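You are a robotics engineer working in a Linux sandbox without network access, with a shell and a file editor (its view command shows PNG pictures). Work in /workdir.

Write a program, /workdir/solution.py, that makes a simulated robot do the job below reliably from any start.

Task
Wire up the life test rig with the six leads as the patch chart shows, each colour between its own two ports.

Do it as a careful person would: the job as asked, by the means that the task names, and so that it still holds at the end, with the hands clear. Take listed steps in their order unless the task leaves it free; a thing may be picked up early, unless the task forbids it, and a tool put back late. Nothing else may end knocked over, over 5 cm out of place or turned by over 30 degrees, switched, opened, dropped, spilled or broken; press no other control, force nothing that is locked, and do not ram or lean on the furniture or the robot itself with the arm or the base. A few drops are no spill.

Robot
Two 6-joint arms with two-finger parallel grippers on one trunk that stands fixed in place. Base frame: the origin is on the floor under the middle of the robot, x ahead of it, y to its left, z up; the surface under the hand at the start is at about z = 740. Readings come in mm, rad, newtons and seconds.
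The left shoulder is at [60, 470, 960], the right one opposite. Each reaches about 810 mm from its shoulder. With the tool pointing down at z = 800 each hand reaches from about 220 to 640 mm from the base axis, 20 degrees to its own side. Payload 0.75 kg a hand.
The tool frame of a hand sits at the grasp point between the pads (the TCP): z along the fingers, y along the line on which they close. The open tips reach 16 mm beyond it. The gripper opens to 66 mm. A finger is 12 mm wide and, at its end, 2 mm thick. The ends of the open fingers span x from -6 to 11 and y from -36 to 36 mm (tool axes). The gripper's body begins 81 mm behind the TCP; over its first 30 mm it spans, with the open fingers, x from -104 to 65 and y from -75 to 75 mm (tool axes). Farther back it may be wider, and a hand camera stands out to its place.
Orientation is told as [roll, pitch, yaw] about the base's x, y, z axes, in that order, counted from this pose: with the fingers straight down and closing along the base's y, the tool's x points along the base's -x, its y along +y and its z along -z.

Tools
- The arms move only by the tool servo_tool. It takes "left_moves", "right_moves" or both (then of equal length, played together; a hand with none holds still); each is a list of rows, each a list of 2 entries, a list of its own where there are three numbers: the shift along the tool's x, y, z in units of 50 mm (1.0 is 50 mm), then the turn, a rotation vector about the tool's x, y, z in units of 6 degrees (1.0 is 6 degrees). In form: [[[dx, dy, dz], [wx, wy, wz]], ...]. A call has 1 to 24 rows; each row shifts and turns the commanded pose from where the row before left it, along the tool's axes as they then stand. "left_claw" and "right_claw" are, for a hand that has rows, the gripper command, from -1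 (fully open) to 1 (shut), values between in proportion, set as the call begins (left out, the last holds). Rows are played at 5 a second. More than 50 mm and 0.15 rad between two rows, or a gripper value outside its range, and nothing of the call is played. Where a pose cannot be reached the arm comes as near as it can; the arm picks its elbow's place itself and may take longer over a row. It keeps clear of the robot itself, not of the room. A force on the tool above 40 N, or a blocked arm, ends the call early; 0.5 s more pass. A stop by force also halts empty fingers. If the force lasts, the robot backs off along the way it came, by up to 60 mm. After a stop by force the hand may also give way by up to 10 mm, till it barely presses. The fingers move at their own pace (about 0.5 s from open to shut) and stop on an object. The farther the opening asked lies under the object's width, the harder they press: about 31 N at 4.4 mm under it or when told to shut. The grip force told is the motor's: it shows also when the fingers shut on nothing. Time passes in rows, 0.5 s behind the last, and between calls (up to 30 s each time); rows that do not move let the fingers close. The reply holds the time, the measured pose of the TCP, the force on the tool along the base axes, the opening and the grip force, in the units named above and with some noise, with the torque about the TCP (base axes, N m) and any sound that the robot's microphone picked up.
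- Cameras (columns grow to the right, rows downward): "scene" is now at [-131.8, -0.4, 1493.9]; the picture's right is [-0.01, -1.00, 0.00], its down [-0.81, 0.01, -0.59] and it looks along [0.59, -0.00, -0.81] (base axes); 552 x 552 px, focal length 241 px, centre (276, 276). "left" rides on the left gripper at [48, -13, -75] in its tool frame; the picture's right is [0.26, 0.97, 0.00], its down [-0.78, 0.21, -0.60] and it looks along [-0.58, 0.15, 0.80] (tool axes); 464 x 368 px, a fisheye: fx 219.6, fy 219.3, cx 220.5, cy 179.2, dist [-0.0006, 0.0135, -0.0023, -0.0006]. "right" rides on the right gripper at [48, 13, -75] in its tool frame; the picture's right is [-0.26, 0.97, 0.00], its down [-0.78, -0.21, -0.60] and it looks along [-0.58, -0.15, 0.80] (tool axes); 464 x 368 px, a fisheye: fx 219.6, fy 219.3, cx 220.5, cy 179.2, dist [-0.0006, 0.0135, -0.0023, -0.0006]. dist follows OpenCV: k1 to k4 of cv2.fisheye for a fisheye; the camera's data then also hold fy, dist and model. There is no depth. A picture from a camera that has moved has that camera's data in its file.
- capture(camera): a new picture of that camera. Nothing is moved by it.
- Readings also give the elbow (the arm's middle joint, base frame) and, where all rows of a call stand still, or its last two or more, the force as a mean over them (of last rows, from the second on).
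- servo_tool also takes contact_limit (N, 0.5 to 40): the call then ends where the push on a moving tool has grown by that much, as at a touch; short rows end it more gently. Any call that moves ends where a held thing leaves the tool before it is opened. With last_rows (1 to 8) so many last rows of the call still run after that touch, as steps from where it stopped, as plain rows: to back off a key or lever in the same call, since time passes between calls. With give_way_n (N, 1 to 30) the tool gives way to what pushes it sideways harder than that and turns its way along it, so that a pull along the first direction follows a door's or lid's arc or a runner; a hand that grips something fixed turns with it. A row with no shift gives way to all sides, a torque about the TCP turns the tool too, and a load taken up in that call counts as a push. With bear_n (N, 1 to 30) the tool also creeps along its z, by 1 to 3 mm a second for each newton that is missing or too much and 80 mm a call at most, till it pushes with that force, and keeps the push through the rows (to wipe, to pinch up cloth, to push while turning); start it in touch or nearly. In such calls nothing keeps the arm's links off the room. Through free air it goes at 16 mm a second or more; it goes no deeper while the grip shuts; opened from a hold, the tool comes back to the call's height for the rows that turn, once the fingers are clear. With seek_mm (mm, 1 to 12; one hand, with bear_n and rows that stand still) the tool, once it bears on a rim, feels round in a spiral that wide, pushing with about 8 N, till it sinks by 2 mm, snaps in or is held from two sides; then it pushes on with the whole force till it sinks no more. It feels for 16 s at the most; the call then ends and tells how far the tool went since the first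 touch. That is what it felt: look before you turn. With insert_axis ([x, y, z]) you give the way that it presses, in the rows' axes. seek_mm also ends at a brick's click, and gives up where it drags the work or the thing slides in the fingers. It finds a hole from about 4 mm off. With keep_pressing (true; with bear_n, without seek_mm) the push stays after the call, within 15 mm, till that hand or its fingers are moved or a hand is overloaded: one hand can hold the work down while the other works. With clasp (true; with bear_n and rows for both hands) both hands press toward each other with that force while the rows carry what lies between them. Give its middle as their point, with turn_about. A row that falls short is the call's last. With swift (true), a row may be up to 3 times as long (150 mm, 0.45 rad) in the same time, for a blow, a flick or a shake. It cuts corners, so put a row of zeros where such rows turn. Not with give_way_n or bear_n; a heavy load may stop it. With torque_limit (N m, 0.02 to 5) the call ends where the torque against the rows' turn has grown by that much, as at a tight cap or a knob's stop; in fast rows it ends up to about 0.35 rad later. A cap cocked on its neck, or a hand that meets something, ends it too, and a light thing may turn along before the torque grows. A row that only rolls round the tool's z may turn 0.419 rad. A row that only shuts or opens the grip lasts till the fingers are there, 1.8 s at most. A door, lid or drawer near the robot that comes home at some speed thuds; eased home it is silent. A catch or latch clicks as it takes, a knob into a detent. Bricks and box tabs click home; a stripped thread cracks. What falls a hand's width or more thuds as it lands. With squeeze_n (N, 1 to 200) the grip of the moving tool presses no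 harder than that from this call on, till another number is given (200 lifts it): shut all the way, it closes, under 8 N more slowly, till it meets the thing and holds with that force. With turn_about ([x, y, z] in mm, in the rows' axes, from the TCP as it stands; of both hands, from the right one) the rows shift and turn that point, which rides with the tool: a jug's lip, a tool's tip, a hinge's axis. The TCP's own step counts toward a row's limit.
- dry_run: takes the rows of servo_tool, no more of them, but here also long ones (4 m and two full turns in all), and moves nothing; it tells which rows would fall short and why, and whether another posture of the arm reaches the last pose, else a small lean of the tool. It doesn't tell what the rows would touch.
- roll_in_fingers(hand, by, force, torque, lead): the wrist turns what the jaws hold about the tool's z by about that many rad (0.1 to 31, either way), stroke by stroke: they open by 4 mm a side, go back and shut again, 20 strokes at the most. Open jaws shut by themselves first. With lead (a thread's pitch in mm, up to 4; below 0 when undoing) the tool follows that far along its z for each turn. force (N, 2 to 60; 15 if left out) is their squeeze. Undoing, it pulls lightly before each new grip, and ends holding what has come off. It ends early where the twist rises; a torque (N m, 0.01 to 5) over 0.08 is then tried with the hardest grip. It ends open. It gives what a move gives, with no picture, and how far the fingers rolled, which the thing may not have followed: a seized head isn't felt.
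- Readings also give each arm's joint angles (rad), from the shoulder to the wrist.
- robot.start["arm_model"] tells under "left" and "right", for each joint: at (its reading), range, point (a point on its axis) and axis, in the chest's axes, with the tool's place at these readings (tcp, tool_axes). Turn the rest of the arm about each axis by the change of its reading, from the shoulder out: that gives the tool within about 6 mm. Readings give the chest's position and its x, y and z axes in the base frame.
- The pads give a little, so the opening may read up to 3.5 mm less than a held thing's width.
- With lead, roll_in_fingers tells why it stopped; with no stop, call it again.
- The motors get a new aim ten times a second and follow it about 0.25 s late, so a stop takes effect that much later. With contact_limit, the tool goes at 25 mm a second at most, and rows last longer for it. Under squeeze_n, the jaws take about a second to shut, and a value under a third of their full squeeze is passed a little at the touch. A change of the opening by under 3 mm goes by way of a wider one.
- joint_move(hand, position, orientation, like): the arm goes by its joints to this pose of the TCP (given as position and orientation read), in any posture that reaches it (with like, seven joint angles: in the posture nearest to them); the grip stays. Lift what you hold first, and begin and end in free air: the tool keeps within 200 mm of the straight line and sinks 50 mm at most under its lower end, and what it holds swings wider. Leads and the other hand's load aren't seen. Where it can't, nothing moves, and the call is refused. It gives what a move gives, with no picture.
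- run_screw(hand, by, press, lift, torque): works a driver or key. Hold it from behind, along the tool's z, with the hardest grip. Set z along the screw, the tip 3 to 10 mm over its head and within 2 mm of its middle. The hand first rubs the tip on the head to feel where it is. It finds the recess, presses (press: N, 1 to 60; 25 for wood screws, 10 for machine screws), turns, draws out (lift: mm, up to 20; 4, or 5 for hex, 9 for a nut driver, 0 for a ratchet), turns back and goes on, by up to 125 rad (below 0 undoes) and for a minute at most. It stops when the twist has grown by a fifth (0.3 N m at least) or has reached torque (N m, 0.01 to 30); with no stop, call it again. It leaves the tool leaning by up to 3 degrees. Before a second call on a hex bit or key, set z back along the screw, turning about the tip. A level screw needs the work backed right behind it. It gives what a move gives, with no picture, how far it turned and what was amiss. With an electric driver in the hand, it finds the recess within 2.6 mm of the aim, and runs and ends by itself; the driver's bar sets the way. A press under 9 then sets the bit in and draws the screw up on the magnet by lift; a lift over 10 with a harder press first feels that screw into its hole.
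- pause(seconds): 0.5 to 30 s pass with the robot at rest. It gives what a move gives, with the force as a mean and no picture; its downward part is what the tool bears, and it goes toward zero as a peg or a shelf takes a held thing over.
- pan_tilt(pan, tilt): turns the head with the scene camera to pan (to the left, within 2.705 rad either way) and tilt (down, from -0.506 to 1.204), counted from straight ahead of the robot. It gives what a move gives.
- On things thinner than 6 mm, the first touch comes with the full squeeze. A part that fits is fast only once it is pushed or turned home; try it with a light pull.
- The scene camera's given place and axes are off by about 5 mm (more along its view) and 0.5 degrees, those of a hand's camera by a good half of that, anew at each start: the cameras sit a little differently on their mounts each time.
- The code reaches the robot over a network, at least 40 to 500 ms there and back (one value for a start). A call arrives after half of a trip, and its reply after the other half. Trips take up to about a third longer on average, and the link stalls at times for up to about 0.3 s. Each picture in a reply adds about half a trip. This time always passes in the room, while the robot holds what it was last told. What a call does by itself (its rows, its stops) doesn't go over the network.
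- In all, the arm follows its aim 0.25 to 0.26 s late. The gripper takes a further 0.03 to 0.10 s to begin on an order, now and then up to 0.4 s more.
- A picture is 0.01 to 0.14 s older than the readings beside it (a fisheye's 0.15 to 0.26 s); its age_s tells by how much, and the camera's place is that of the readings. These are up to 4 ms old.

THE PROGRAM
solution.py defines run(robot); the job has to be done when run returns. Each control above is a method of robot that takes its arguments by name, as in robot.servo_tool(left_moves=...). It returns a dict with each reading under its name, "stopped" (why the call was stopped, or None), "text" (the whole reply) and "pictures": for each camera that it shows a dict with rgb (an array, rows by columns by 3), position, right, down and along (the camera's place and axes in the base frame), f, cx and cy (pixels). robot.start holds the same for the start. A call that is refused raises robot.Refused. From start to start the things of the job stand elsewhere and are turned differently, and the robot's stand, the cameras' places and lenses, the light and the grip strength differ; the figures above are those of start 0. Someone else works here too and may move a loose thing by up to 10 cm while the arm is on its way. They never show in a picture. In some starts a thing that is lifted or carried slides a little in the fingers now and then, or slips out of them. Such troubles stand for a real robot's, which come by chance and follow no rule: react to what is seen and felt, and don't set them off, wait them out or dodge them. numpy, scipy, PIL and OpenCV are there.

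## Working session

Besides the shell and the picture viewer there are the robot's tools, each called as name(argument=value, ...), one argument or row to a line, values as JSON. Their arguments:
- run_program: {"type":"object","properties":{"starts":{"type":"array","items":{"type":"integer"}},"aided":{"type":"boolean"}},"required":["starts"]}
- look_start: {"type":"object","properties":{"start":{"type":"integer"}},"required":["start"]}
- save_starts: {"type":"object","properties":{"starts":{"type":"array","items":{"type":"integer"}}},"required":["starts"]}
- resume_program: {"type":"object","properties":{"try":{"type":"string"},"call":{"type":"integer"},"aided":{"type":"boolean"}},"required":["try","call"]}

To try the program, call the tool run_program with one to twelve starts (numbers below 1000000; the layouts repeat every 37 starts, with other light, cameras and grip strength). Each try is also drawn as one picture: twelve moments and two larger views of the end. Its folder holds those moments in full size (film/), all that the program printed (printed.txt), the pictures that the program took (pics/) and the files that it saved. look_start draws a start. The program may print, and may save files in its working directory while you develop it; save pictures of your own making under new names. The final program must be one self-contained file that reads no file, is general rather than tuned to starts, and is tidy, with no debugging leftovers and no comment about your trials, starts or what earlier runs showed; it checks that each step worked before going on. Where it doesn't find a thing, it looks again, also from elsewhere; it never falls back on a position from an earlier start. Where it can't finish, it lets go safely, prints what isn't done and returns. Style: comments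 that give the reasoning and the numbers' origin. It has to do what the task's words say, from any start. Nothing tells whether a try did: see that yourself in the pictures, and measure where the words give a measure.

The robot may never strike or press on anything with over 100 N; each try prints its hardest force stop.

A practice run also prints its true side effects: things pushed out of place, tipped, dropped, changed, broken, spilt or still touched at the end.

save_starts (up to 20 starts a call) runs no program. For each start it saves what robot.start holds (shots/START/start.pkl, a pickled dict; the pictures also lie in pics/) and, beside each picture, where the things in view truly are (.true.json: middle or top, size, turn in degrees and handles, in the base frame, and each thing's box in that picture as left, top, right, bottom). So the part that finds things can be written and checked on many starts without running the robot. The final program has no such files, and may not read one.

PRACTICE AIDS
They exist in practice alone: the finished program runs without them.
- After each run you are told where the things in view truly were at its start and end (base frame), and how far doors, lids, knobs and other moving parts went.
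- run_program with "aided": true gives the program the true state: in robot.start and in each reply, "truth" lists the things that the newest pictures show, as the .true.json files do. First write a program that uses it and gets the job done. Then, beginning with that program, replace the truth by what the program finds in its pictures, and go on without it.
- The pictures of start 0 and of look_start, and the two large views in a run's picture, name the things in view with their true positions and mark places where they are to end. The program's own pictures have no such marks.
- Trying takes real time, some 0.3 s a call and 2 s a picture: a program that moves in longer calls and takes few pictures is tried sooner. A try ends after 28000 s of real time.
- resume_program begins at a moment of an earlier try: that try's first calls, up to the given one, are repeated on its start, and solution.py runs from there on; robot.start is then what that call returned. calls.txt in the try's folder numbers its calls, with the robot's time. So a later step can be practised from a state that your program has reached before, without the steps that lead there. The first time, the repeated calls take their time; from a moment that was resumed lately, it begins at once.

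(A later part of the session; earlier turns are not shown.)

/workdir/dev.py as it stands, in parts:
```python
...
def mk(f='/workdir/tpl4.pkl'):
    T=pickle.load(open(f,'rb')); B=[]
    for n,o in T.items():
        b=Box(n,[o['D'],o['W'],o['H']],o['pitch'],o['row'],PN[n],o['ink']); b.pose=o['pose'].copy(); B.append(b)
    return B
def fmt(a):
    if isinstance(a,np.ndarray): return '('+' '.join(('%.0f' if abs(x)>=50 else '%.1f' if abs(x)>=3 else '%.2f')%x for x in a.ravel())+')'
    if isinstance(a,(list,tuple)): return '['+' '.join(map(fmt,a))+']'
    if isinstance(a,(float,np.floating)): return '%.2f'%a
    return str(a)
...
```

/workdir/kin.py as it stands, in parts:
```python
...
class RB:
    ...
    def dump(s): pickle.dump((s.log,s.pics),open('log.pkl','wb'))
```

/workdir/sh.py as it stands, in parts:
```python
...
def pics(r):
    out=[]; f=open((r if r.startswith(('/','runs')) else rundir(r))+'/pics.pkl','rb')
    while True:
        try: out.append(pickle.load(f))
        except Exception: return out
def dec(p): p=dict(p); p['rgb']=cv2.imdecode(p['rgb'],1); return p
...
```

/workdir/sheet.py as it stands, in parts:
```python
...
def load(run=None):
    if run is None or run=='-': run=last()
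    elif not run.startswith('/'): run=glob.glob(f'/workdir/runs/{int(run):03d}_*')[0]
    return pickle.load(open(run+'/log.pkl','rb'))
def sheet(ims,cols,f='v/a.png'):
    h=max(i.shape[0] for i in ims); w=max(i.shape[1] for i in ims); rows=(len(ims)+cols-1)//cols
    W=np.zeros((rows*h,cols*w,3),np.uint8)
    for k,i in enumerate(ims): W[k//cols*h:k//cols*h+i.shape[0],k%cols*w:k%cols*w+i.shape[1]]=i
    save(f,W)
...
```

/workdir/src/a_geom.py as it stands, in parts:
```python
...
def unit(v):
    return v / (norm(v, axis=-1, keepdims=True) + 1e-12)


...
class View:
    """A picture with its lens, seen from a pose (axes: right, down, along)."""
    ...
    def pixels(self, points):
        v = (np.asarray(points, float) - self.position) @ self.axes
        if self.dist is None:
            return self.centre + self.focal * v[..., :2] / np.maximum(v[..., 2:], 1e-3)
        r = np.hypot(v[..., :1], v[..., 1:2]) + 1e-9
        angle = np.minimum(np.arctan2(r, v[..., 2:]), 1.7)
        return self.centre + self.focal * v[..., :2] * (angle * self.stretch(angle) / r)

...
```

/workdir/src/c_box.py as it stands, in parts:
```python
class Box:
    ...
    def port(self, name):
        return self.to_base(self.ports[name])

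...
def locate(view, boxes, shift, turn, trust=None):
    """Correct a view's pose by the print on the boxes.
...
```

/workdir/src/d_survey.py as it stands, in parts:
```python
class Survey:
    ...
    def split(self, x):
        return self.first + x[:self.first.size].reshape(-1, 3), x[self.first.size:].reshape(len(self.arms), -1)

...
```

```bash
cd /workdir && sed -n 1,400p runs/022_start9/log.txt | cut -c1-200 | awk '/^==/{n++} n>=1 && n<=3' | head -190
```

```text
== black lead in counter COM
    #40 [109.7] r n=23 (286 -496 1024) F (10.0 -1.00 3.0) op 65.90  
    #41 pic 11 scene 
scene black [[(320 -132 746) -0.56 0.88] [(341 -100 746) -0.57 0.85] [(368 364 746) 2.97 0.75] [(471 251 746) 1.72 0.71] [(447 364 746) 0.19 0.68] [(650 34.0 746) 1.64 0.63]]
    #42 [114.5] r n=16 (350 -120 878) F (1.00 1.00 4.0) op 65.90  
    #43 [115.4] r n=1 (350 -120 877) F (1.00 2.00 5.0) op 65.90  
    #44 pic 12 right 
inspect right (320 -132 746) [[(320 -125 746) 2.48 0.89] [(341 -92 746) 2.48 0.84]]
plan black lead in counter COM right (320 -125 746) 2.48 0 0.65 None
    #45 [120.8] r n=17 (330 -132 796) F (3.0 2.00 4.0) op 27.10  
    #46 [121.7] r n=1 (331 -132 795) F (3.0 2.00 4.0) op 27.10  
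    #47 pic 13 right hover
hover [[(2.64 3.3 0.00) 0.09 0.88]]
    #48 [123.7] r n=2 (320 -131 778) F (-9.0 -8.0 4.0) op 27.10  
    #49 [124.8] r n=1 (322 -128 764) F (-6.0 -6.0 5.0) op 27.10  
    #50 [126.4] r n=4 (324 -130 754) F (-7.0 -5.0 12.0) op 27.60  
    #51 [127.4] r n=1 (324 -130 754) F (-3.0 -3.0 5.0) op 27.80  
touch (-3.2 -1.69 -1.65)
    #52 [128.5] r n=1 (324 -130 754) F (-3.0 -3.0 5.0) op 11.90  
    #53 [129.5] r n=1 (324 -130 754) F (-3.0 -4.0 5.0) op 11.90  
    #54 pic 14 right grip
grip (27.6 -0.00 33.1) (26.6 -1.00 32.4) (0.80 -0.00 0.60) 0.74
insert black lead in counter COM right (1.01 0.93 1.11 -1.09 0.60 1.45)
    #55 [135.7] r n=24 (498 45.6 884) F (-9.0 -14.0 2.00) op 11.90  
    #56 [136.7] r n=1 (499 48.0 862) F (1.00 4.0 4.0) op 11.90  
    #57 [137.6] r n=1 (499 47.7 861) F (1.00 3.0 4.0) op 11.90  
    #58 pic 15 right high
sight 15 goal (-0.66 -0.06 0.16) tip (26.1 -0.40 32.1) 0.90 tip-goal (1.92 4.4 20.5)
    #59 [139.5] r n=1 (498 45.4 848) F (-8.0 -15.0 4.0) op 11.90  
    #60 [140.9] r n=3 (498 46.4 849) F (2.00 2.00 3.0) op 11.90  
stroke (-0.90 11.3 2.24)
    #61 [142.3] r n=3 (499 45.3 846) F (2.00 3.0 3.0) op 11.90  
stroke (0.48 8.3 0.62)
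    #62 [143.2] r n=1 (498 45.0 846) F (2.00 3.0 3.0) op 11.90  
    #63 pic 16 right low
sight 15 goal (-1.06 -0.11 0.17) tip (26.5 -0.40 32.3) 0.93 tip-goal (1.09 0.80 4.9)
    #64 [145.4] r n=3 (497 43.6 840) F (-9.0 -16.0 6.0) op 11.90  
entry (-0.67 -1.05 -1.09)
    #65 [146.6] r n=2 (498 44.6 840) F (-7.0 -12.0 10.0) op 11.90  
push 3 (0.33 0.10 -1.21)
    #66 [147.7] r n=2 (498 44.8 840) F (-7.0 -13.0 13.0) op 11.90  
push 6 (0.43 0.40 -1.43)
    #67 pic 17 right pressed False 1.4
    #68 [149.3] r n=2 (498 45.0 840) F (-3.0 -6.0 2.00) op 11.90  
    #69 [151.4] r n=7 (499 46.9 855) F (10.0 18.0 -6.0) op 11.90  
    #70 [152.4] r n=1 (499 46.8 856) F (9.0 16.0 -6.0) op 11.90  
    #71 pic 18 right high
sight 15 goal (-0.74 -0.14 0.29) tip (25.0 -0.70 34.0) 0.88 tip-goal (3.9 3.7 14.6)
    #72 [154.9] r n=5 (496 44.5 845) F (1.00 -1.00 4.0) op 11.90  
    #73 [156.3] r n=3 (496 45.0 844) F (2.00 3.0 4.0) op 11.90  
stroke (-0.09 3.5 2.48)
    #74 [157.7] r n=3 (495 43.6 841) F (2.00 4.0 2.00) op 11.90  
stroke (-0.67 3.5 -5.4)
    #75 [159.2] r n=3 (496 42.9 842) F (3.0 4.0 2.00) op 11.90  
stroke (2.11 1.90 -2.31)
    #76 [160.7] r n=3 (495 44.3 841) F (5.0 6.0 0.00) op 11.90  
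stroke (-1.06 0.92 -1.56)
    #77 [162.2] r n=3 (495 43.3 840) F (6.0 10.0 2.00) op 11.90  
stroke (-0.05 0.96 -3.9)
    #78 [163.5] r n=3 (496 46.3 845) F (2.00 4.0 2.00) op 11.90  
stroke (-0.85 1.33 8.1)
    #79 [164.5] r n=1 (496 46.1 844) F (2.00 3.0 1.00) op 11.90  
    #80 pic 19 right low
sight 15 goal (-0.86 -0.10 0.30) tip (25.2 -0.90 34.1) 0.93 tip-goal (0.31 1.94 2.98)
    #81 [167.0] r n=3 (495 46.9 845) F (3.0 5.0 2.00) op 11.90  
stroke (-2.60 1.30 6.3)
    #82 [168.3] r n=3 (495 44.1 841) F (3.0 6.0 0.00) op 11.90  
stroke (-0.06 0.64 -1.05)
    #83 [169.3] r n=1 (495 43.7 840) F (3.0 4.0 2.00) op 11.90  
    #84 pic 20 right low
sight 17 goal (-0.91 -0.06 0.18) tip (25.0 -0.90 34.0) 0.92 tip-goal (-0.65 -0.69 -0.70)
    #85 [171.9] r n=3 (494 45.5 841) F (4.0 6.0 -0.00) op 11.90  
stroke (-3.0 0.67 -0.89)
    #86 [173.3] r n=3 (495 45.7 843) F (1.00 1.00 2.00) op 11.90  
stroke (-1.38 2.16 2.10)
    #87 [174.7] r n=3 (496 42.9 841) F (5.0 7.0 1.00) op 11.90  
stroke (2.72 0.48 -1.66)
    #88 [176.1] r n=3 (496 46.1 844) F (3.0 4.0 1.00) op 11.90  
stroke (-0.73 0.44 5.9)
    #89 [177.5] r n=3 (496 42.4 840) F (7.0 8.0 2.00) op 11.90  
stroke (2.99 0.05 -2.98)
    #90 [179.2] r n=3 (493 45.6 840) F (3.0 6.0 1.00) op 11.90  
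stroke (-4.1 -0.22 -1.86)
    #91 [180.2] r n=1 (493 45.6 840) F (1.00 1.00 1.00) op 11.90  
    #92 pic 21 right low
sight 17 goal (-0.71 -0.21 0.40) tip (25.0 -1.10 34.0) 0.92 tip-goal (-2.69 1.10 -1.16)
    #93 [182.5] r n=3 (493 45.7 840) F (-2.00 -5.0 4.0) op 11.90  
entry (-2.68 1.12 -1.15)
    #94 [183.7] r n=2 (493 46.0 840) F (-11.0 -17.0 12.0) op 11.90  
push 3 (-2.36 1.50 -1.42)
    #95 [184.9] r n=2 (493 46.1 840) F (-11.0 -18.0 15.0) op 11.90  
push 6 (-2.26 1.64 -1.59)
    #96 pic 22 right pressed False 1.6
    #97 [186.5] r n=2 (493 46.2 840) F (-5.0 -9.0 3.0) op 11.90  
    #98 [188.7] r n=7 (496 47.7 856) F (9.0 16.0 -6.0) op 11.90  
    #99 [189.6] r n=1 (496 47.6 856) F (9.0 18.0 -6.0) op 11.90  
    #100 pic 23 right high
sight 15 goal (-0.83 -0.13 0.49) tip (26.5 -0.28 29.5) 0.92 tip-goal (-4.0 3.4 16.7)
    #101 [192.1] r n=4 (499 48.6 845) F (-10.0 -15.0 5.0) op 11.90  
    #102 [193.4] r n=3 (499 48.0 843) F (4.0 4.0 2.00) op 11.90  
stroke (-3.4 0.57 7.1)
    #103 [194.8] r n=3 (501 46.0 841) F (2.00 4.0 2.00) op 11.90  
stroke (0.45 -1.32 5.6)
    #104 [196.2] r n=3 (502 43.7 840) F (7.0 9.0 2.00) op 11.90  
stroke (3.4 -0.76 0.95)
    #105 [197.6] r n=3 (499 46.3 840) F (6.0 6.0 2.00) op 11.90  
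stroke (-2.18 -1.35 1.72)
    #106 [198.9] r n=3 (500 44.8 839) F (7.0 12.0 1.00) op 11.90  
stroke (0.39 -2.19 0.53)
    #107 [199.9] r n=1 (500 44.9 838) F (8.0 12.0 2.00) op 11.90  
    #108 pic 24 right low
sight 15 goal (-0.92 -0.08 0.30) tip (26.8 -0.48 29.8) 0.91 tip-goal (0.07 -0.44 -1.57)
    #109 [202.4] r n=3 (500 45.0 838) F (-3.0 -8.0 4.0) op 11.90  
entry (0.14 -0.30 -1.52)
    #110 [203.6] r n=2 (500 45.3 833) F (-4.0 -7.0 5.0) op 11.90  
push 3 (0.52 0.05 -7.1)
    #111 [204.8] r n=2 (500 45.2 830) F (-9.0 -14.0 14.0) op 11.90  
push 6 (0.50 0.08 -10.0)
    #112 [206.0] r n=2 (500 45.4 826) F (-5.0 -12.0 15.0) op 11.90  [heard: snap]
push 9 (0.75 0.07 -14.0)
    #113 pic 25 right pressed True 14.0
    #114 [207.7] r n=2 (500 45.4 826) F (-6.0 -10.0 3.0) op 11.90  
    #115 [209.3] r n=1 (500 45.4 826) F (-0.00 -1.00 -0.00) op 21.90  
    #116 [211.2] r n=5 (470 37.0 862) F (10.0 15.0 -6.0) op 21.90  
== black lead in battery NEG
    #117 [216.6] r n=22 (282 -494 1022) F (7.0 -1.00 -0.00) op 21.90  
    #118 pic 26 scene 
scene black [[(352 -70 746) -0.22 0.86] [(368 364 746) 2.97 0.74] [(447 363 746) 0.19 0.68] [(650 37.0 746) 1.60 0.63] [(650 3.3 746) -1.58 0.62] [(250 401 746) 2.96 0.61]]
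    #119 [221.5] r n=17 (380 -53 881) F (-1.00 -0.00 4.0) op 66.10  
    #120 [222.5] r n=1 (381 -53 880) F (2.00 3.0 6.0) op 66.10  
    #121 pic 27 right 
inspect right (352 -70 746) [[(350 -67 746) 2.84 0.93]]
plan black lead in battery NEG left (350 -67 746) 2.84 0 -0.35 [(400 320 746) 0.39 left]
    #122 [229.3] r n=17 (287 -500 1020) F (9.0 -1.00 4.0) op 66.10  
    #123 [234.4] l n=21 (342 -63 794) F (1.00 -3.0 4.0) op 27.10  
    #124 [235.3] l n=1 (342 -63 793) F (2.00 -2.00 4.0) op 27.10  
    #125 pic 28 left hover
hover [[(-0.66 -1.46 0.00) -0.01 0.90]]
    #126 [237.3] l n=2 (346 -60 777) F (2.00 -4.0 4.0) op 27.10  
    #127 [238.2] l n=1 (346 -64 771) F (-6.0 18.0 4.0) op 27.10  
    #128 [240.5] l n=7 (346 -62 758) F (2.00 -12.0 15.0) op 27.30  
    #129 [241.4] l n=1 (345 -62 758) F (1.00 1.00 3.0) op 27.00  
touch (-1.01 1.38 0.60)
    #130 [242.7] l n=1 (345 -61 758) F (1.00 -0.00 1.00) op 12.00  
    #131 [248.5] l n=24 (383 194 898) F (13.0 -11.0 -3.0) op 12.00  
    #132 [251.9] l n=13 (401 322 799) F (3.0 -0.00 4.0) op 12.00  
    #133 [253.1] l n=2 (399 323 777) F (2.00 -2.00 5.0) op 12.00  
    #134 [254.0] l n=1 (400 324 768) F (-11.0 1.00 5.0) op 12.00  
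    #135 [255.6] l n=4 (402 324 761) F (-15.0 8.0 22.0) op 12.00  
    #136 [256.6] l n=1 (402 324 761) F (1.00 0.00 7.0) op 12.00  
touch (1.98 -0.23 3.2)
    #137 [257.8] l n=1 (402 326 761) F (1.00 2.00 5.0) op 26.10  
    #138 [259.3] l n=4 (400 325 799) F (9.0 -2.00 -7.0) op 26.80  
    #139 [264.6] l n=22 (430 322 881) F (2.00 -0.00 5.0) op 65.80  
    #140 [265.6] l n=1 (430 323 880) F (1.00 0.00 4.0) op 65.80  
    #141 pic 29 left 
inspect left (400 320 746) [[(404 324 746) 0.93 0.87]]
plan black lead in battery NEG left (404 324 746) 0.93 0 0.35 [(400 320 746) 0.39 left]
    #142 [271.4] l n=19 (396 324 799) F (2.00 -2.00 4.0) op 26.70  
    #143 [272.4] l n=1 (396 324 797) F (1.00 -2.00 5.0) op 26.70  
    #144 pic 30 left hover
hover [[(0.91 0.71 0.00) 0.04 0.88]]
    #145 [274.4] l n=2 (398 325 777) F (-8.0 4.0 5.0) op 26.70  
    #146 [275.4] l n=1 (397 323 768) F (-7.0 6.0 6.0) op 26.70  
    #147 [277.0] l n=4 (398 322 758) F (-16.0 5.0 23.0) op 25.40  
    #148 [278.0] l n=1 (398 322 758) F (-5.0 2.00 12.0) op 25.90  
touch (-1.77 -1.41 -0.08)
    #149 [279.1] l n=1 (398 322 758) F (-3.0 2.00 4.0) op 11.80  
    #150 [281.1] l n=5 (394 320 801) F (9.0 -7.0 -7.0) op 11.80  
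    #151 [282.5] l n=3 (391 322 776) F (1.00 -1.00 4.0) op 11.80  
    #152 [283.4] l n=1 (391 321 767) F (-6.0 6.0 6.0) op 11.80  
    #153 [285.0] l n=4 (394 320 758) F (-9.0 1.00 22.0) op 11.80  
    #154 [286.0] l n=1 (394 320 758) F (-5.0 3.0 6.0) op 11.80  
touch (1.01 -2.28 0.56)
    #155 [287.2] l n=1 (394 321 759) F (-2.00 2.00 7.0) op 26.20  
    #156 [288.8] l n=4 (392 320 799) F (0.00 2.00 -9.0) op 26.90  
    #157 [294.5] l n=24 (430 324 880) F (1.00 -1.00 6.0) op 65.50  
    #158 [295.5] l n=1 (430 324 879) F (2.00 -0.00 5.0) op 65.50  
    #159 pic 31 left 
inspect left (400 320 746) [[(402 321 746) 0.86 0.92]]
plan black lead in battery NEG left (402 321 746) 0.86 0 0.65 None
    #160 [301.0] l n=19 (393 316 798) F (-1.00 -0.00 5.0) op 26.80  
    #161 [302.0] l n=1 (393 316 797) F (-0.00 -0.00 4.0) op 26.80  
    #162 pic 32 left hover
hover [[(2.70 -0.41 0.00) 0.02 0.95]]
    #163 [304.0] l n=2 (398 318 778) F (-7.0 5.0 6.0) op 26.80  
    #164 [305.0] l n=1 (396 319 768) F (2.00 -2.00 5.0) op 26.80  
    #165 [306.6] l n=4 (394 320 756) F (-15.0 9.0 20.0) op 26.20  
    #166 [307.6] l n=1 (394 320 756) F (-4.0 3.0 5.0) op 26.50  
touch (-0.19 1.73 -1.91)
```

```bash
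cd /workdir && python3 sh.py 1.3 3 22_9 15 17 22 25 37 40 && cat sheet.py
```

```text
import sys,glob
from lib0 import *
def last(): return sorted(glob.glob('/workdir/runs/*'),key=lambda s:int(s.split('/')[-1].split('_')[0]))[-1]
def load(run=None):
    if run is None or run=='-': run=last()
    elif not run.startswith('/'): run=glob.glob(f'/workdir/runs/{int(run):03d}_*')[0]
    return pickle.load(open(run+'/log.pkl','rb'))
def sheet(ims,cols,f='v/a.png'):
    h=max(i.shape[0] for i in ims); w=max(i.shape[1] for i in ims); rows=(len(ims)+cols-1)//cols
    W=np.zeros((rows*h,cols*w,3),np.uint8)
    for k,i in enumerate(ims): W[k//cols*h:k//cols*h+i.shape[0],k%cols*w:k%cols*w+i.shape[1]]=i
    save(f,W)
if __name__=='__main__':
    log,pics=load(sys.argv[1]); sc=float(sys.argv[2]); cols=int(sys.argv[3])
    idx=[]
    for a in sys.argv[4:]:
        idx+=list(range(*map(int,a.split(':')))) if ':' in a else [int(a)]
    ims=[]
    for i in idx:
        if i>=len(pics): break
        im=pics[i]['rgb']
        if pics[i]['cam']=='scene':
            c=project(pics[i],[450,0,780]).astype(int); im=cv2.resize(im[max(0,c[1]-110):max(0,c[1]-110)+184,max(0,c[0]-116):max(0,c[0]-116)+232],None,fx=2,fy=2,interpolation=cv2.INTER_CUBIC)
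        else: im=im[::-1,::-1]
        im=cv2.resize(im,None,fx=sc,fy=sc,interpolation=cv2.INTER_CUBIC)
        cv2.putText(im,f"{i} {pics[i]['cam']} {pics[i]['tag']}",(5,18),0,0.55,(255,255,0),2); ims.append(im)
    sheet(ims,cols)
```

View /workdir/v/a.png

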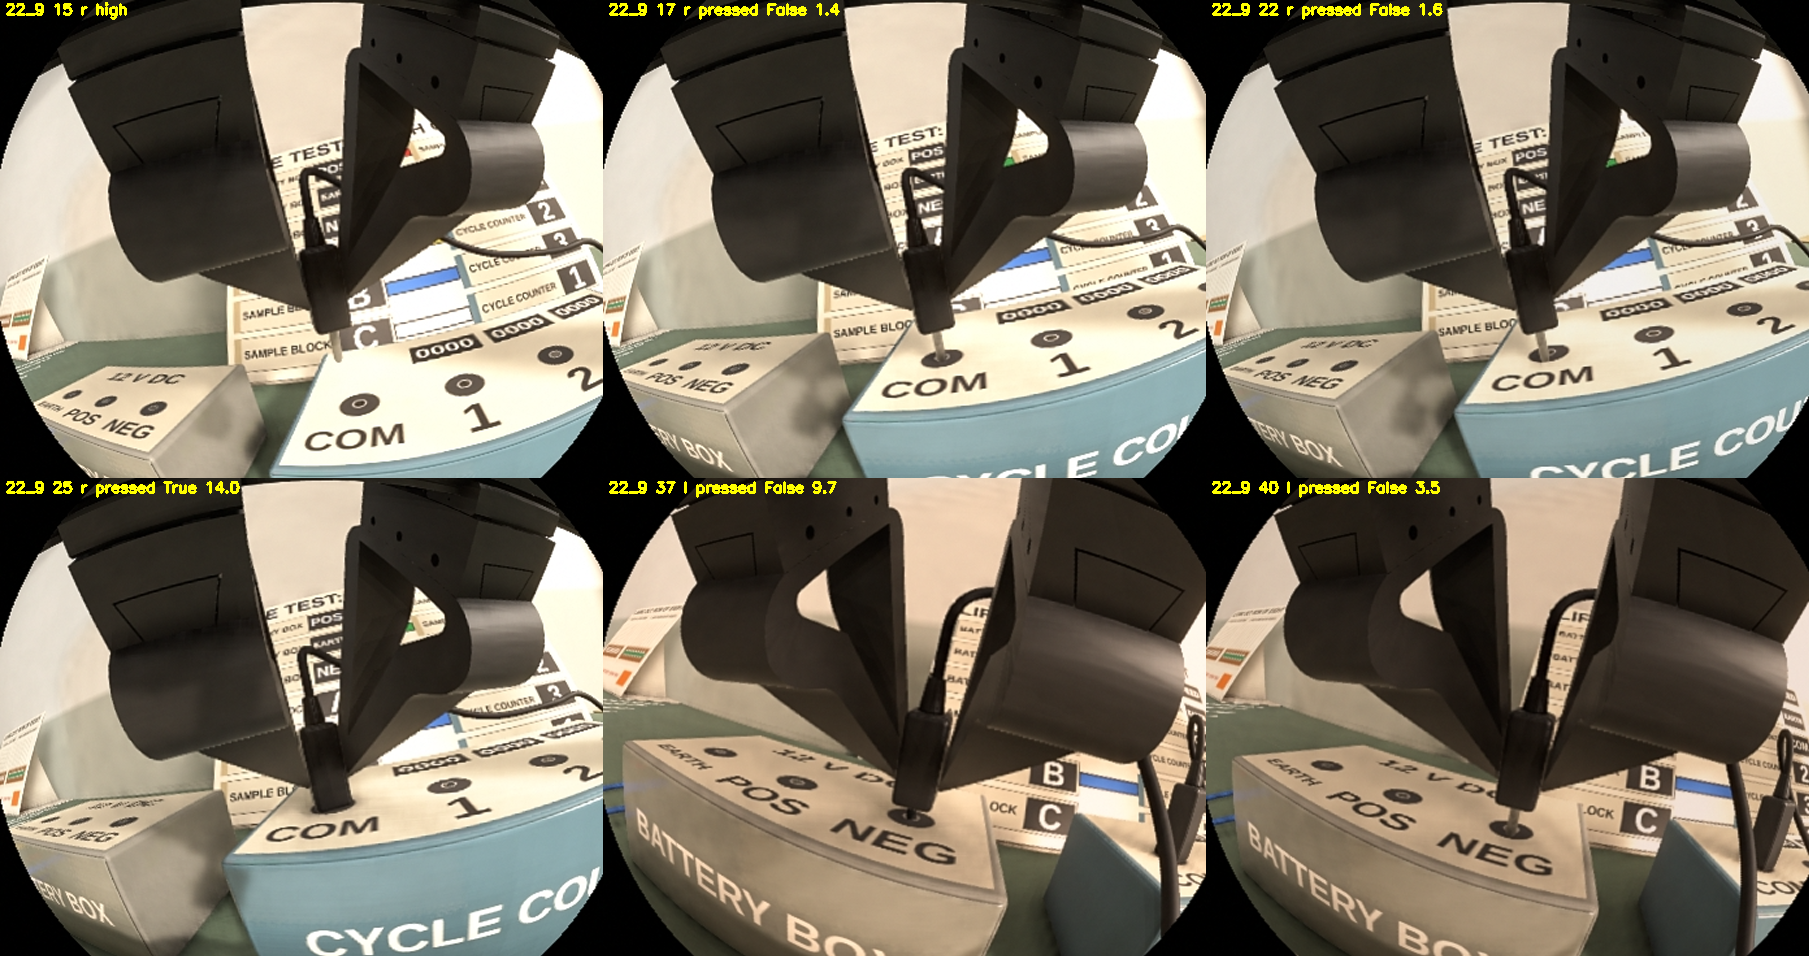

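```bash
cd /workdir && awk '/pic 33 /,/pic 44 /' runs/022_start9/log.txt | cut -c1-160
```

```text
    #169 pic 33 left grip
grip (25.0 0.00 31.4) (25.2 0.80 31.5) (0.80 0.00 0.60) 0.74
insert black lead in battery NEG left (-0.85 0.59 1.79 1.52 0.65 -2.16)
    #170 [316.0] l n=24 (478 189 912) F (-8.0 7.0 2.00) op 11.90  
    #171 [318.2] l n=7 (502 148 860) F (0.00 -2.00 4.0) op 11.90  
    #172 [319.2] l n=1 (502 148 859) F (0.00 -2.00 4.0) op 11.90  
    #173 pic 34 left high
sight 9 goal (-0.49 -0.18 0.20) tip (23.2 1.20 30.1) 0.85 tip-goal (1.88 -6.3 21.2)
    #174 [321.2] l n=1 (502 152 846) F (-8.0 10.0 3.0) op 11.90  
    #175 [322.6] l n=3 (504 152 846) F (2.00 -2.00 4.0) op 11.90  
stroke (-2.33 11.1 5.9)
    #176 [324.0] l n=3 (501 150 845) F (2.00 -2.00 5.0) op 11.90  
stroke (2.43 11.5 1.01)
    #177 [325.3] l n=3 (501 151 844) F (2.00 -2.00 3.0) op 11.90  
stroke (1.58 11.1 -0.54)
    #178 [326.7] l n=3 (502 152 844) F (2.00 -2.00 2.00) op 11.90  
stroke (-0.87 11.0 -0.75)
    #179 [327.7] l n=1 (502 153 843) F (0.00 0.00 4.0) op 11.90  
    #180 pic 35 left low
sight 9 goal (-0.57 -0.44 0.38) tip (22.9 0.60 29.8) 0.90 tip-goal (1.47 -0.29 5.4)
    #181 [330.0] l n=3 (504 151 846) F (1.00 -3.0 3.0) op 11.90  
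stroke (-1.19 9.5 8.1)
    #182 [331.4] l n=3 (500 153 842) F (2.00 -4.0 2.00) op 11.90  
stroke (1.15 9.5 -3.9)
    #183 [332.8] l n=3 (501 152 843) F (2.00 -2.00 2.00) op 11.90  
stroke (0.51 8.4 0.84)
    #184 [333.7] l n=1 (501 153 842) F (2.00 -2.00 2.00) op 11.90  
    #185 pic 36 left low
sight 9 goal (-0.66 0.10 0.06) tip (23.7 1.20 30.4) 0.92 tip-goal (0.73 -0.68 3.5)
    #186 [336.1] l n=3 (500 154 838) F (-6.0 6.0 5.0) op 11.90  
entry (-0.32 0.56 -0.81)
    #187 [337.2] l n=2 (501 154 836) F (-10.0 11.0 11.0) op 11.90  
push 3 (0.52 0.47 -3.1)
    #188 [338.4] l n=2 (504 154 833) F (-0.00 6.0 8.0) op 11.90  
push 6 (3.3 0.82 -5.9)
    #189 [339.6] l n=2 (504 154 831) F (1.00 3.0 11.0) op 11.90  
push 9 (3.4 1.04 -7.9)
    #190 [340.7] l n=2 (505 154 829) F (-4.0 8.0 17.0) op 11.90  
push 12 (4.1 1.21 -9.6)
    #191 [341.9] l n=2 (505 154 829) F (-8.0 12.0 24.0) op 11.90  
push 15 (4.2 1.21 -9.7)
    #192 pic 37 left pressed False 9.7
    #193 [343.5] l n=2 (505 154 829) F (-8.0 8.0 7.0) op 11.90  
    #194 [346.1] l n=9 (504 150 860) F (10.0 -11.0 -7.0) op 11.80  
    #195 [347.1] l n=1 (504 150 860) F (9.0 -10.0 -6.0) op 11.80  
    #196 pic 38 left high
sight 8 goal (-0.51 -0.18 0.27) tip (22.7 1.53 32.5) 0.84 tip-goal (6.7 -3.3 20.7)
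    #197 [349.4] l n=4 (498 151 845) F (1.00 -1.00 4.0) op 11.80  
    #198 [350.8] l n=3 (500 149 846) F (1.00 -3.0 5.0) op 11.80  
stroke (2.64 7.7 6.8)
    #199 [352.1] l n=3 (499 151 842) F (1.00 -1.00 4.0) op 11.80  
stroke (1.49 3.8 2.23)
    #200 [353.5] l n=3 (498 153 841) F (2.00 -2.00 2.00) op 11.80  
stroke (0.04 3.7 -1.45)
    #201 [354.5] l n=1 (498 154 840) F (2.00 -1.00 2.00) op 11.80  
    #202 pic 39 left low
sight 8 goal (-0.51 -0.08 0.34) tip (22.5 1.33 32.3) 0.90 tip-goal (-0.27 0.48 0.85)
    #203 [356.9] l n=3 (498 154 836) F (-3.0 3.0 4.0) op 11.80  
entry (-0.50 0.83 -3.0)
    #204 [358.1] l n=2 (498 154 835) F (-12.0 12.0 12.0) op 11.80  
push 3 (-0.19 1.02 -3.8)
    #205 [359.2] l n=2 (499 154 835) F (-12.0 11.0 16.0) op 11.80  
push 6 (0.22 0.87 -3.9)
    #206 [360.6] l n=2 (499 154 835) F (-12.0 12.0 19.0) op 11.80  
push 9 (0.59 0.82 -3.8)
    #207 [362.0] l n=2 (499 154 836) F (-10.0 8.0 24.0) op 11.80  
push 12 (0.70 0.90 -3.5)
    #208 [363.2] l n=2 (499 153 836) F (-13.0 14.0 26.0) op 11.80  
push 15 (0.97 0.68 -3.5)
    #209 pic 40 left pressed False 3.5
    #210 [364.8] l n=2 (499 153 836) F (-2.00 -1.00 3.0) op 11.80  
    #211 [367.1] l n=8 (501 150 858) F (7.0 -6.0 -8.0) op 11.80  
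    #212 [368.1] l n=1 (501 150 858) F (6.0 -6.0 -8.0) op 11.80  
    #213 pic 41 left high
sight 9 goal (-0.40 -0.41 0.28) tip (23.7 0.68 27.5) 0.86 tip-goal (-1.22 -3.9 21.2)
    #214 [370.8] l n=4 (505 151 843) F (-8.0 8.0 4.0) op 11.80  
    #215 [372.1] l n=3 (503 152 839) F (2.00 -3.0 3.0) op 11.80  
stroke (1.45 4.4 -0.35)
    #216 [373.7] l n=3 (505 155 839) F (2.00 -1.00 2.00) op 11.80  
stroke (-4.1 3.5 0.21)
    #217 [375.1] l n=3 (503 150 839) F (2.00 -2.00 2.00) op 11.80  
stroke (4.8 1.76 4.3)
    #218 [376.5] l n=3 (505 154 839) F (2.00 -4.0 4.0) op 11.80  
stroke (-3.0 1.63 2.70)
    #219 [377.9] l n=3 (502 152 837) F (1.00 -2.00 2.00) op 11.80  
stroke (3.3 2.00 -3.3)
    #220 [379.4] l n=3 (503 154 838) F (2.00 -3.0 2.00) op 11.80  
stroke (-0.73 2.04 -1.26)
    #221 [380.4] l n=1 (504 154 838) F (0.00 -1.00 3.0) op 11.80  
    #222 pic 42 left low
sight 8 goal (-0.55 -0.35 0.44) tip (23.8 0.48 27.6) 0.93 tip-goal (0.45 0.55 0.06)
    #223 [382.6] l n=3 (503 155 836) F (-6.0 9.0 5.0) op 11.80  
entry (-0.20 1.42 -1.81)
    #224 [383.8] l n=2 (504 154 833) F (-5.0 9.0 7.0) op 11.80  
push 3 (1.22 0.52 -4.7)
    #225 [385.2] l n=2 (505 154 829) F (-3.0 4.0 9.0) op 11.80  
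push 6 (1.77 0.61 -8.4)
    #226 [386.4] l n=2 (505 154 829) F (-7.0 8.0 18.0) op 11.80  
push 9 (1.83 0.74 -8.5)
    #227 [387.6] l n=2 (505 154 829) F (-9.0 10.0 20.0) op 11.80  
push 12 (1.92 0.77 -8.7)
    #228 [388.9] l n=2 (505 154 829) F (-8.0 11.0 24.0) op 11.80  
push 15 (2.00 0.78 -9.0)
    #229 pic 43 left pressed False 9.0
    #230 [390.6] l n=2 (505 154 828) F (-5.0 2.00 4.0) op 11.80  
    #231 [393.2] l n=9 (507 151 856) F (9.0 -11.0 -7.0) op 11.80  
    #232 [394.2] l n=1 (507 151 856) F (8.0 -10.0 -7.0) op 11.80  
    #233 pic 44 left high
```

```bash
cd /workdir && cat > zz.py <<'E'
import sys
from sh import *
from dev import *
# zoom on the held plug: zz.py SCALE COLS run idx...
sc=float(sys.argv[1]); cols=int(sys.argv[2]); ims=[]
for a in sys.argv[3:]:
    if '_' in a: P=pics(a); r=a; continue
    for i in (range(*map(int,a.split(':'))) if ':' in a else [int(a)]):
        p=dec(P[i])
        if not p['extra']: continue
        v=View(p,*p['view']); col,tcp,ax,tip,al=p['extra']; tcp,ax=p['pose']
        c=v.pixels(tcp+ax@(tip-18*al)).astype(int)
        im=p['rgb'][max(c[1]-62,0):c[1]+62,c[0]-45:c[0]+45][::-1,::-1]
        im=cv2.resize(im,None,fx=sc,fy=sc,interpolation=cv2.INTER_CUBIC)
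        cv2.putText(im,f"{r} {i} {p['tag']}",(3,12),0,0.45,(255,255,0),1); ims.append(im)
sheet(ims,cols)
E
python3 zz.py 3.4 6 22_9 14 16 17 24 25 37 22_12 107 112 159 167 205 214
```

```text
(no output)
```

View /workdir/v/a.png

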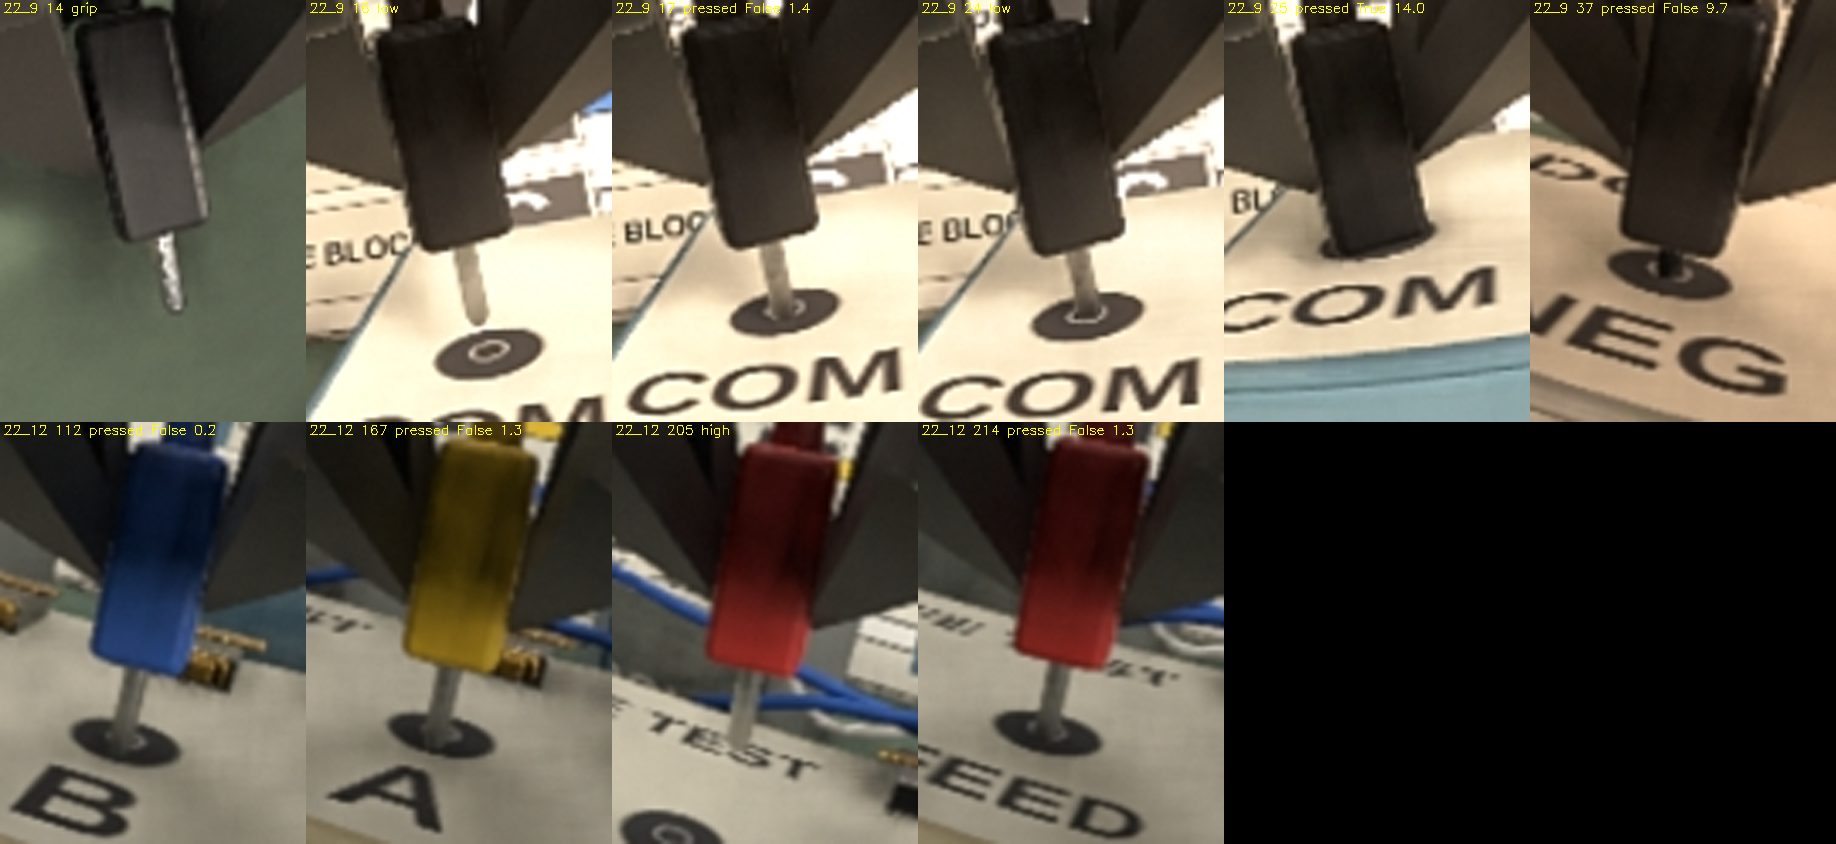

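```bash
cd /workdir && cat > t_seat.py <<'E'
from sh import *
from dev import *
out=[]
for r in ('22_4','22_6','22_9','22_12'):
    P=pics(r); n=0
    for i,p in enumerate(P):
        if not p['extra']: continue
        if p['tag']=='grip': n+=1
        p=dec(p); B=mk()
        for b,x in zip(B,p['boxes']): b.pose=x
        v=View(p,*p['view']); w=p['job'].split(); box=[b for b in B if b.name==w[3]][0]; port=box.port(w[4])
        col,tcp,ax,tip,al=p['extra']; tcp,ax=p['pose']
        rec=dict(run=r,i=i,n=n,tag=p['tag'],col=col,tcp=tcp,ax=ax,tip=tip,al=al,pic={k:p[k] for k in p if k in('rgb','f','fy','cx','cy','dist','model','position','right','down','along')},view=p['view'],cam=p['cam'],port=port,loc=None,op=p['state'][p['cam']+'_opening'])
        if p['tag']!='grip':
            L=locate(v,B,2,0.015,box)
            if L:
                rec['loc']=(L[0].position,L[0].axes)
                goal=v.position+v.axes@L[0].axes.T@(port-L[0].position); up=v.axes@L[0].axes.T@UP
                rec['goal']=goal; rec['up']=up
                if 'True' in p['tag']:
                    t=(goal-14*up-tcp)@ax; ray=unit(t-(v.position-tcp)@ax)
                    g=[o for o in out if o['run']==r and o['n']==n and o['tag']=='grip'][0]
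                    print(r,i,p['cam'],col,'true tip',fmt(t),'axis',fmt(-up@ax),'first',fmt(g['tip']),'last',fmt(tip),'depth err of first %.1f'%((g['tip']-t)@ray),'cam',fmt((v.position-tcp)@ax))
        out.append(rec)
pickle.dump(out,open('held.pkl','wb')); print(len(out))
E
python3 t_seat.py
```

```text
22_4 31 right black true tip (27.1 -0.91 27.6) axis (0.80 0.00 0.59) first (25.7 -0.00 31.6) last (27.0 -0.70 26.9) depth err of first 4.1 cam (44.5 13.0 -73)
22_4 63 right black true tip (26.2 -0.38 27.5) axis (0.80 0.01 0.60) first (25.0 0.00 31.3) last (26.5 -0.14 26.7) depth err of first 3.8 cam (44.7 13.5 -73)
22_6 90 right white true tip (23.1 -0.16 27.3) axis (0.80 0.01 0.60) first (24.0 -0.00 30.4) last (22.2 0.30 26.2) depth err of first 2.8 cam (48.3 12.2 -74)
22_9 25 right black true tip (27.3 -0.06 29.5) axis (0.80 0.01 0.60) first (27.6 -0.00 33.1) last (26.8 -0.48 29.8) depth err of first 3.4 cam (49.1 15.2 -77)
22_9 156 left blue true tip (25.5 0.07 27.7) axis (0.78 0.00 0.62) first (24.6 -0.00 31.4) last (23.9 0.40 30.9) depth err of first 3.8 cam (45.5 -9.8 -72)
22_9 169 left blue true tip (24.6 -0.25 27.0) axis (0.80 0.01 0.60) first (23.5 0.00 30.2) last (22.2 0.80 29.2) depth err of first 3.4 cam (46.0 -9.6 -72)
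22_9 176 left yellow true tip (25.3 -0.77 28.4) axis (0.78 0.00 0.62) first (23.1 0.00 30.5) last (22.8 0.00 30.3) depth err of first 2.5 cam (45.5 -10.0 -72)
22_9 183 left yellow true tip (26.3 -0.41 27.9) axis (0.80 0.01 0.60) first (26.2 -0.00 32.1) last (24.6 0.60 30.9) depth err of first 4.2 cam (45.5 -9.7 -72)
22_9 192 left red true tip (25.3 -0.10 29.0) axis (0.79 0.00 0.61) first (25.6 -0.00 31.7) last (25.1 0.00 31.3) depth err of first 2.6 cam (45.7 -9.9 -72)
22_12 79 right white true tip (27.3 0.10 29.1) axis (0.80 0.00 0.59) first (24.7 0.00 31.1) last (23.8 -0.08 27.6) depth err of first 2.5 cam (48.1 13.8 -75)
22_12 105 right white true tip (25.0 0.36 28.3) axis (0.80 0.00 0.60) first (24.7 -0.00 31.2) last (26.2 0.26 26.6) depth err of first 2.9 cam (47.6 13.9 -75)
22_12 170 left yellow true tip (24.6 -1.95 28.0) axis (0.80 0.00 0.60) first (23.7 0.00 30.7) last (24.2 -1.68 28.2) depth err of first 3.0 cam (49.8 -12.1 -78)
22_12 200 left yellow true tip (25.5 -1.28 27.4) axis (0.80 -0.00 0.60) first (24.4 0.00 30.9) last (24.5 -1.93 25.2) depth err of first 3.8 cam (49.4 -11.8 -78)
22_12 219 left red true tip (25.2 -1.78 29.2) axis (0.80 0.00 0.60) first (24.6 -0.00 30.9) last (25.1 -1.87 28.5) depth err of first 2.0 cam (49.9 -12.1 -78)
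22_12 226 left red true tip (26.7 -1.35 29.7) axis (0.80 0.01 0.60) first (24.6 -0.00 31.3) last (24.4 -1.20 31.2) depth err of first 2.1 cam (49.7 -12.1 -78)
342
```

```bash
cd /workdir && cat > t_seat2.py <<'E'
from sh import *
from dev import *
H=pickle.load(open('held.pkl','rb')); ims=[]
def rect(o,tip,al,u=0,sc=8):
    v=View(o['pic'],*o['view']); face=unit(np.cross([0,1,0],al))
    s,t=np.meshgrid(np.arange(-60,8,1/sc),np.arange(-13,13,1/sc),indexing='ij')
    pts=o['tcp']+(tip+s[...,None]*al+t[...,None]*np.array([0,1.,0])+u*face)@o['ax'].T
    im=cv2.remap(o['pic']['rgb'],v.pixels(pts).astype(np.float32),None,cv2.INTER_CUBIC)
    for S in (0,-14,-44): im[int((S+60)*sc),::4]=(0,255,255)
    for T in (-6.5,0,6.5): im[::6,int((T+13)*sc)]=(0,255,255)
    return im
for k,o in enumerate(H):
    if 'True' in o['tag']:
        t=(o['goal']-14*o['up']-o['tcp'])@o['ax']; al=unit(-o['up']@o['ax']*[1,0,1])
        if len(ims)<18 and k%1==0 and o['i'] in (31,90,25,156,176,192,79,200,226):
            ims.append((rect(o,t,al,6.5),rect(H[k-1],t,al,0)))
sheet([a for a,b in ims]+[b for a,b in ims],len(ims))
E
python3 t_seat2.py
```

```text
(no output)
```

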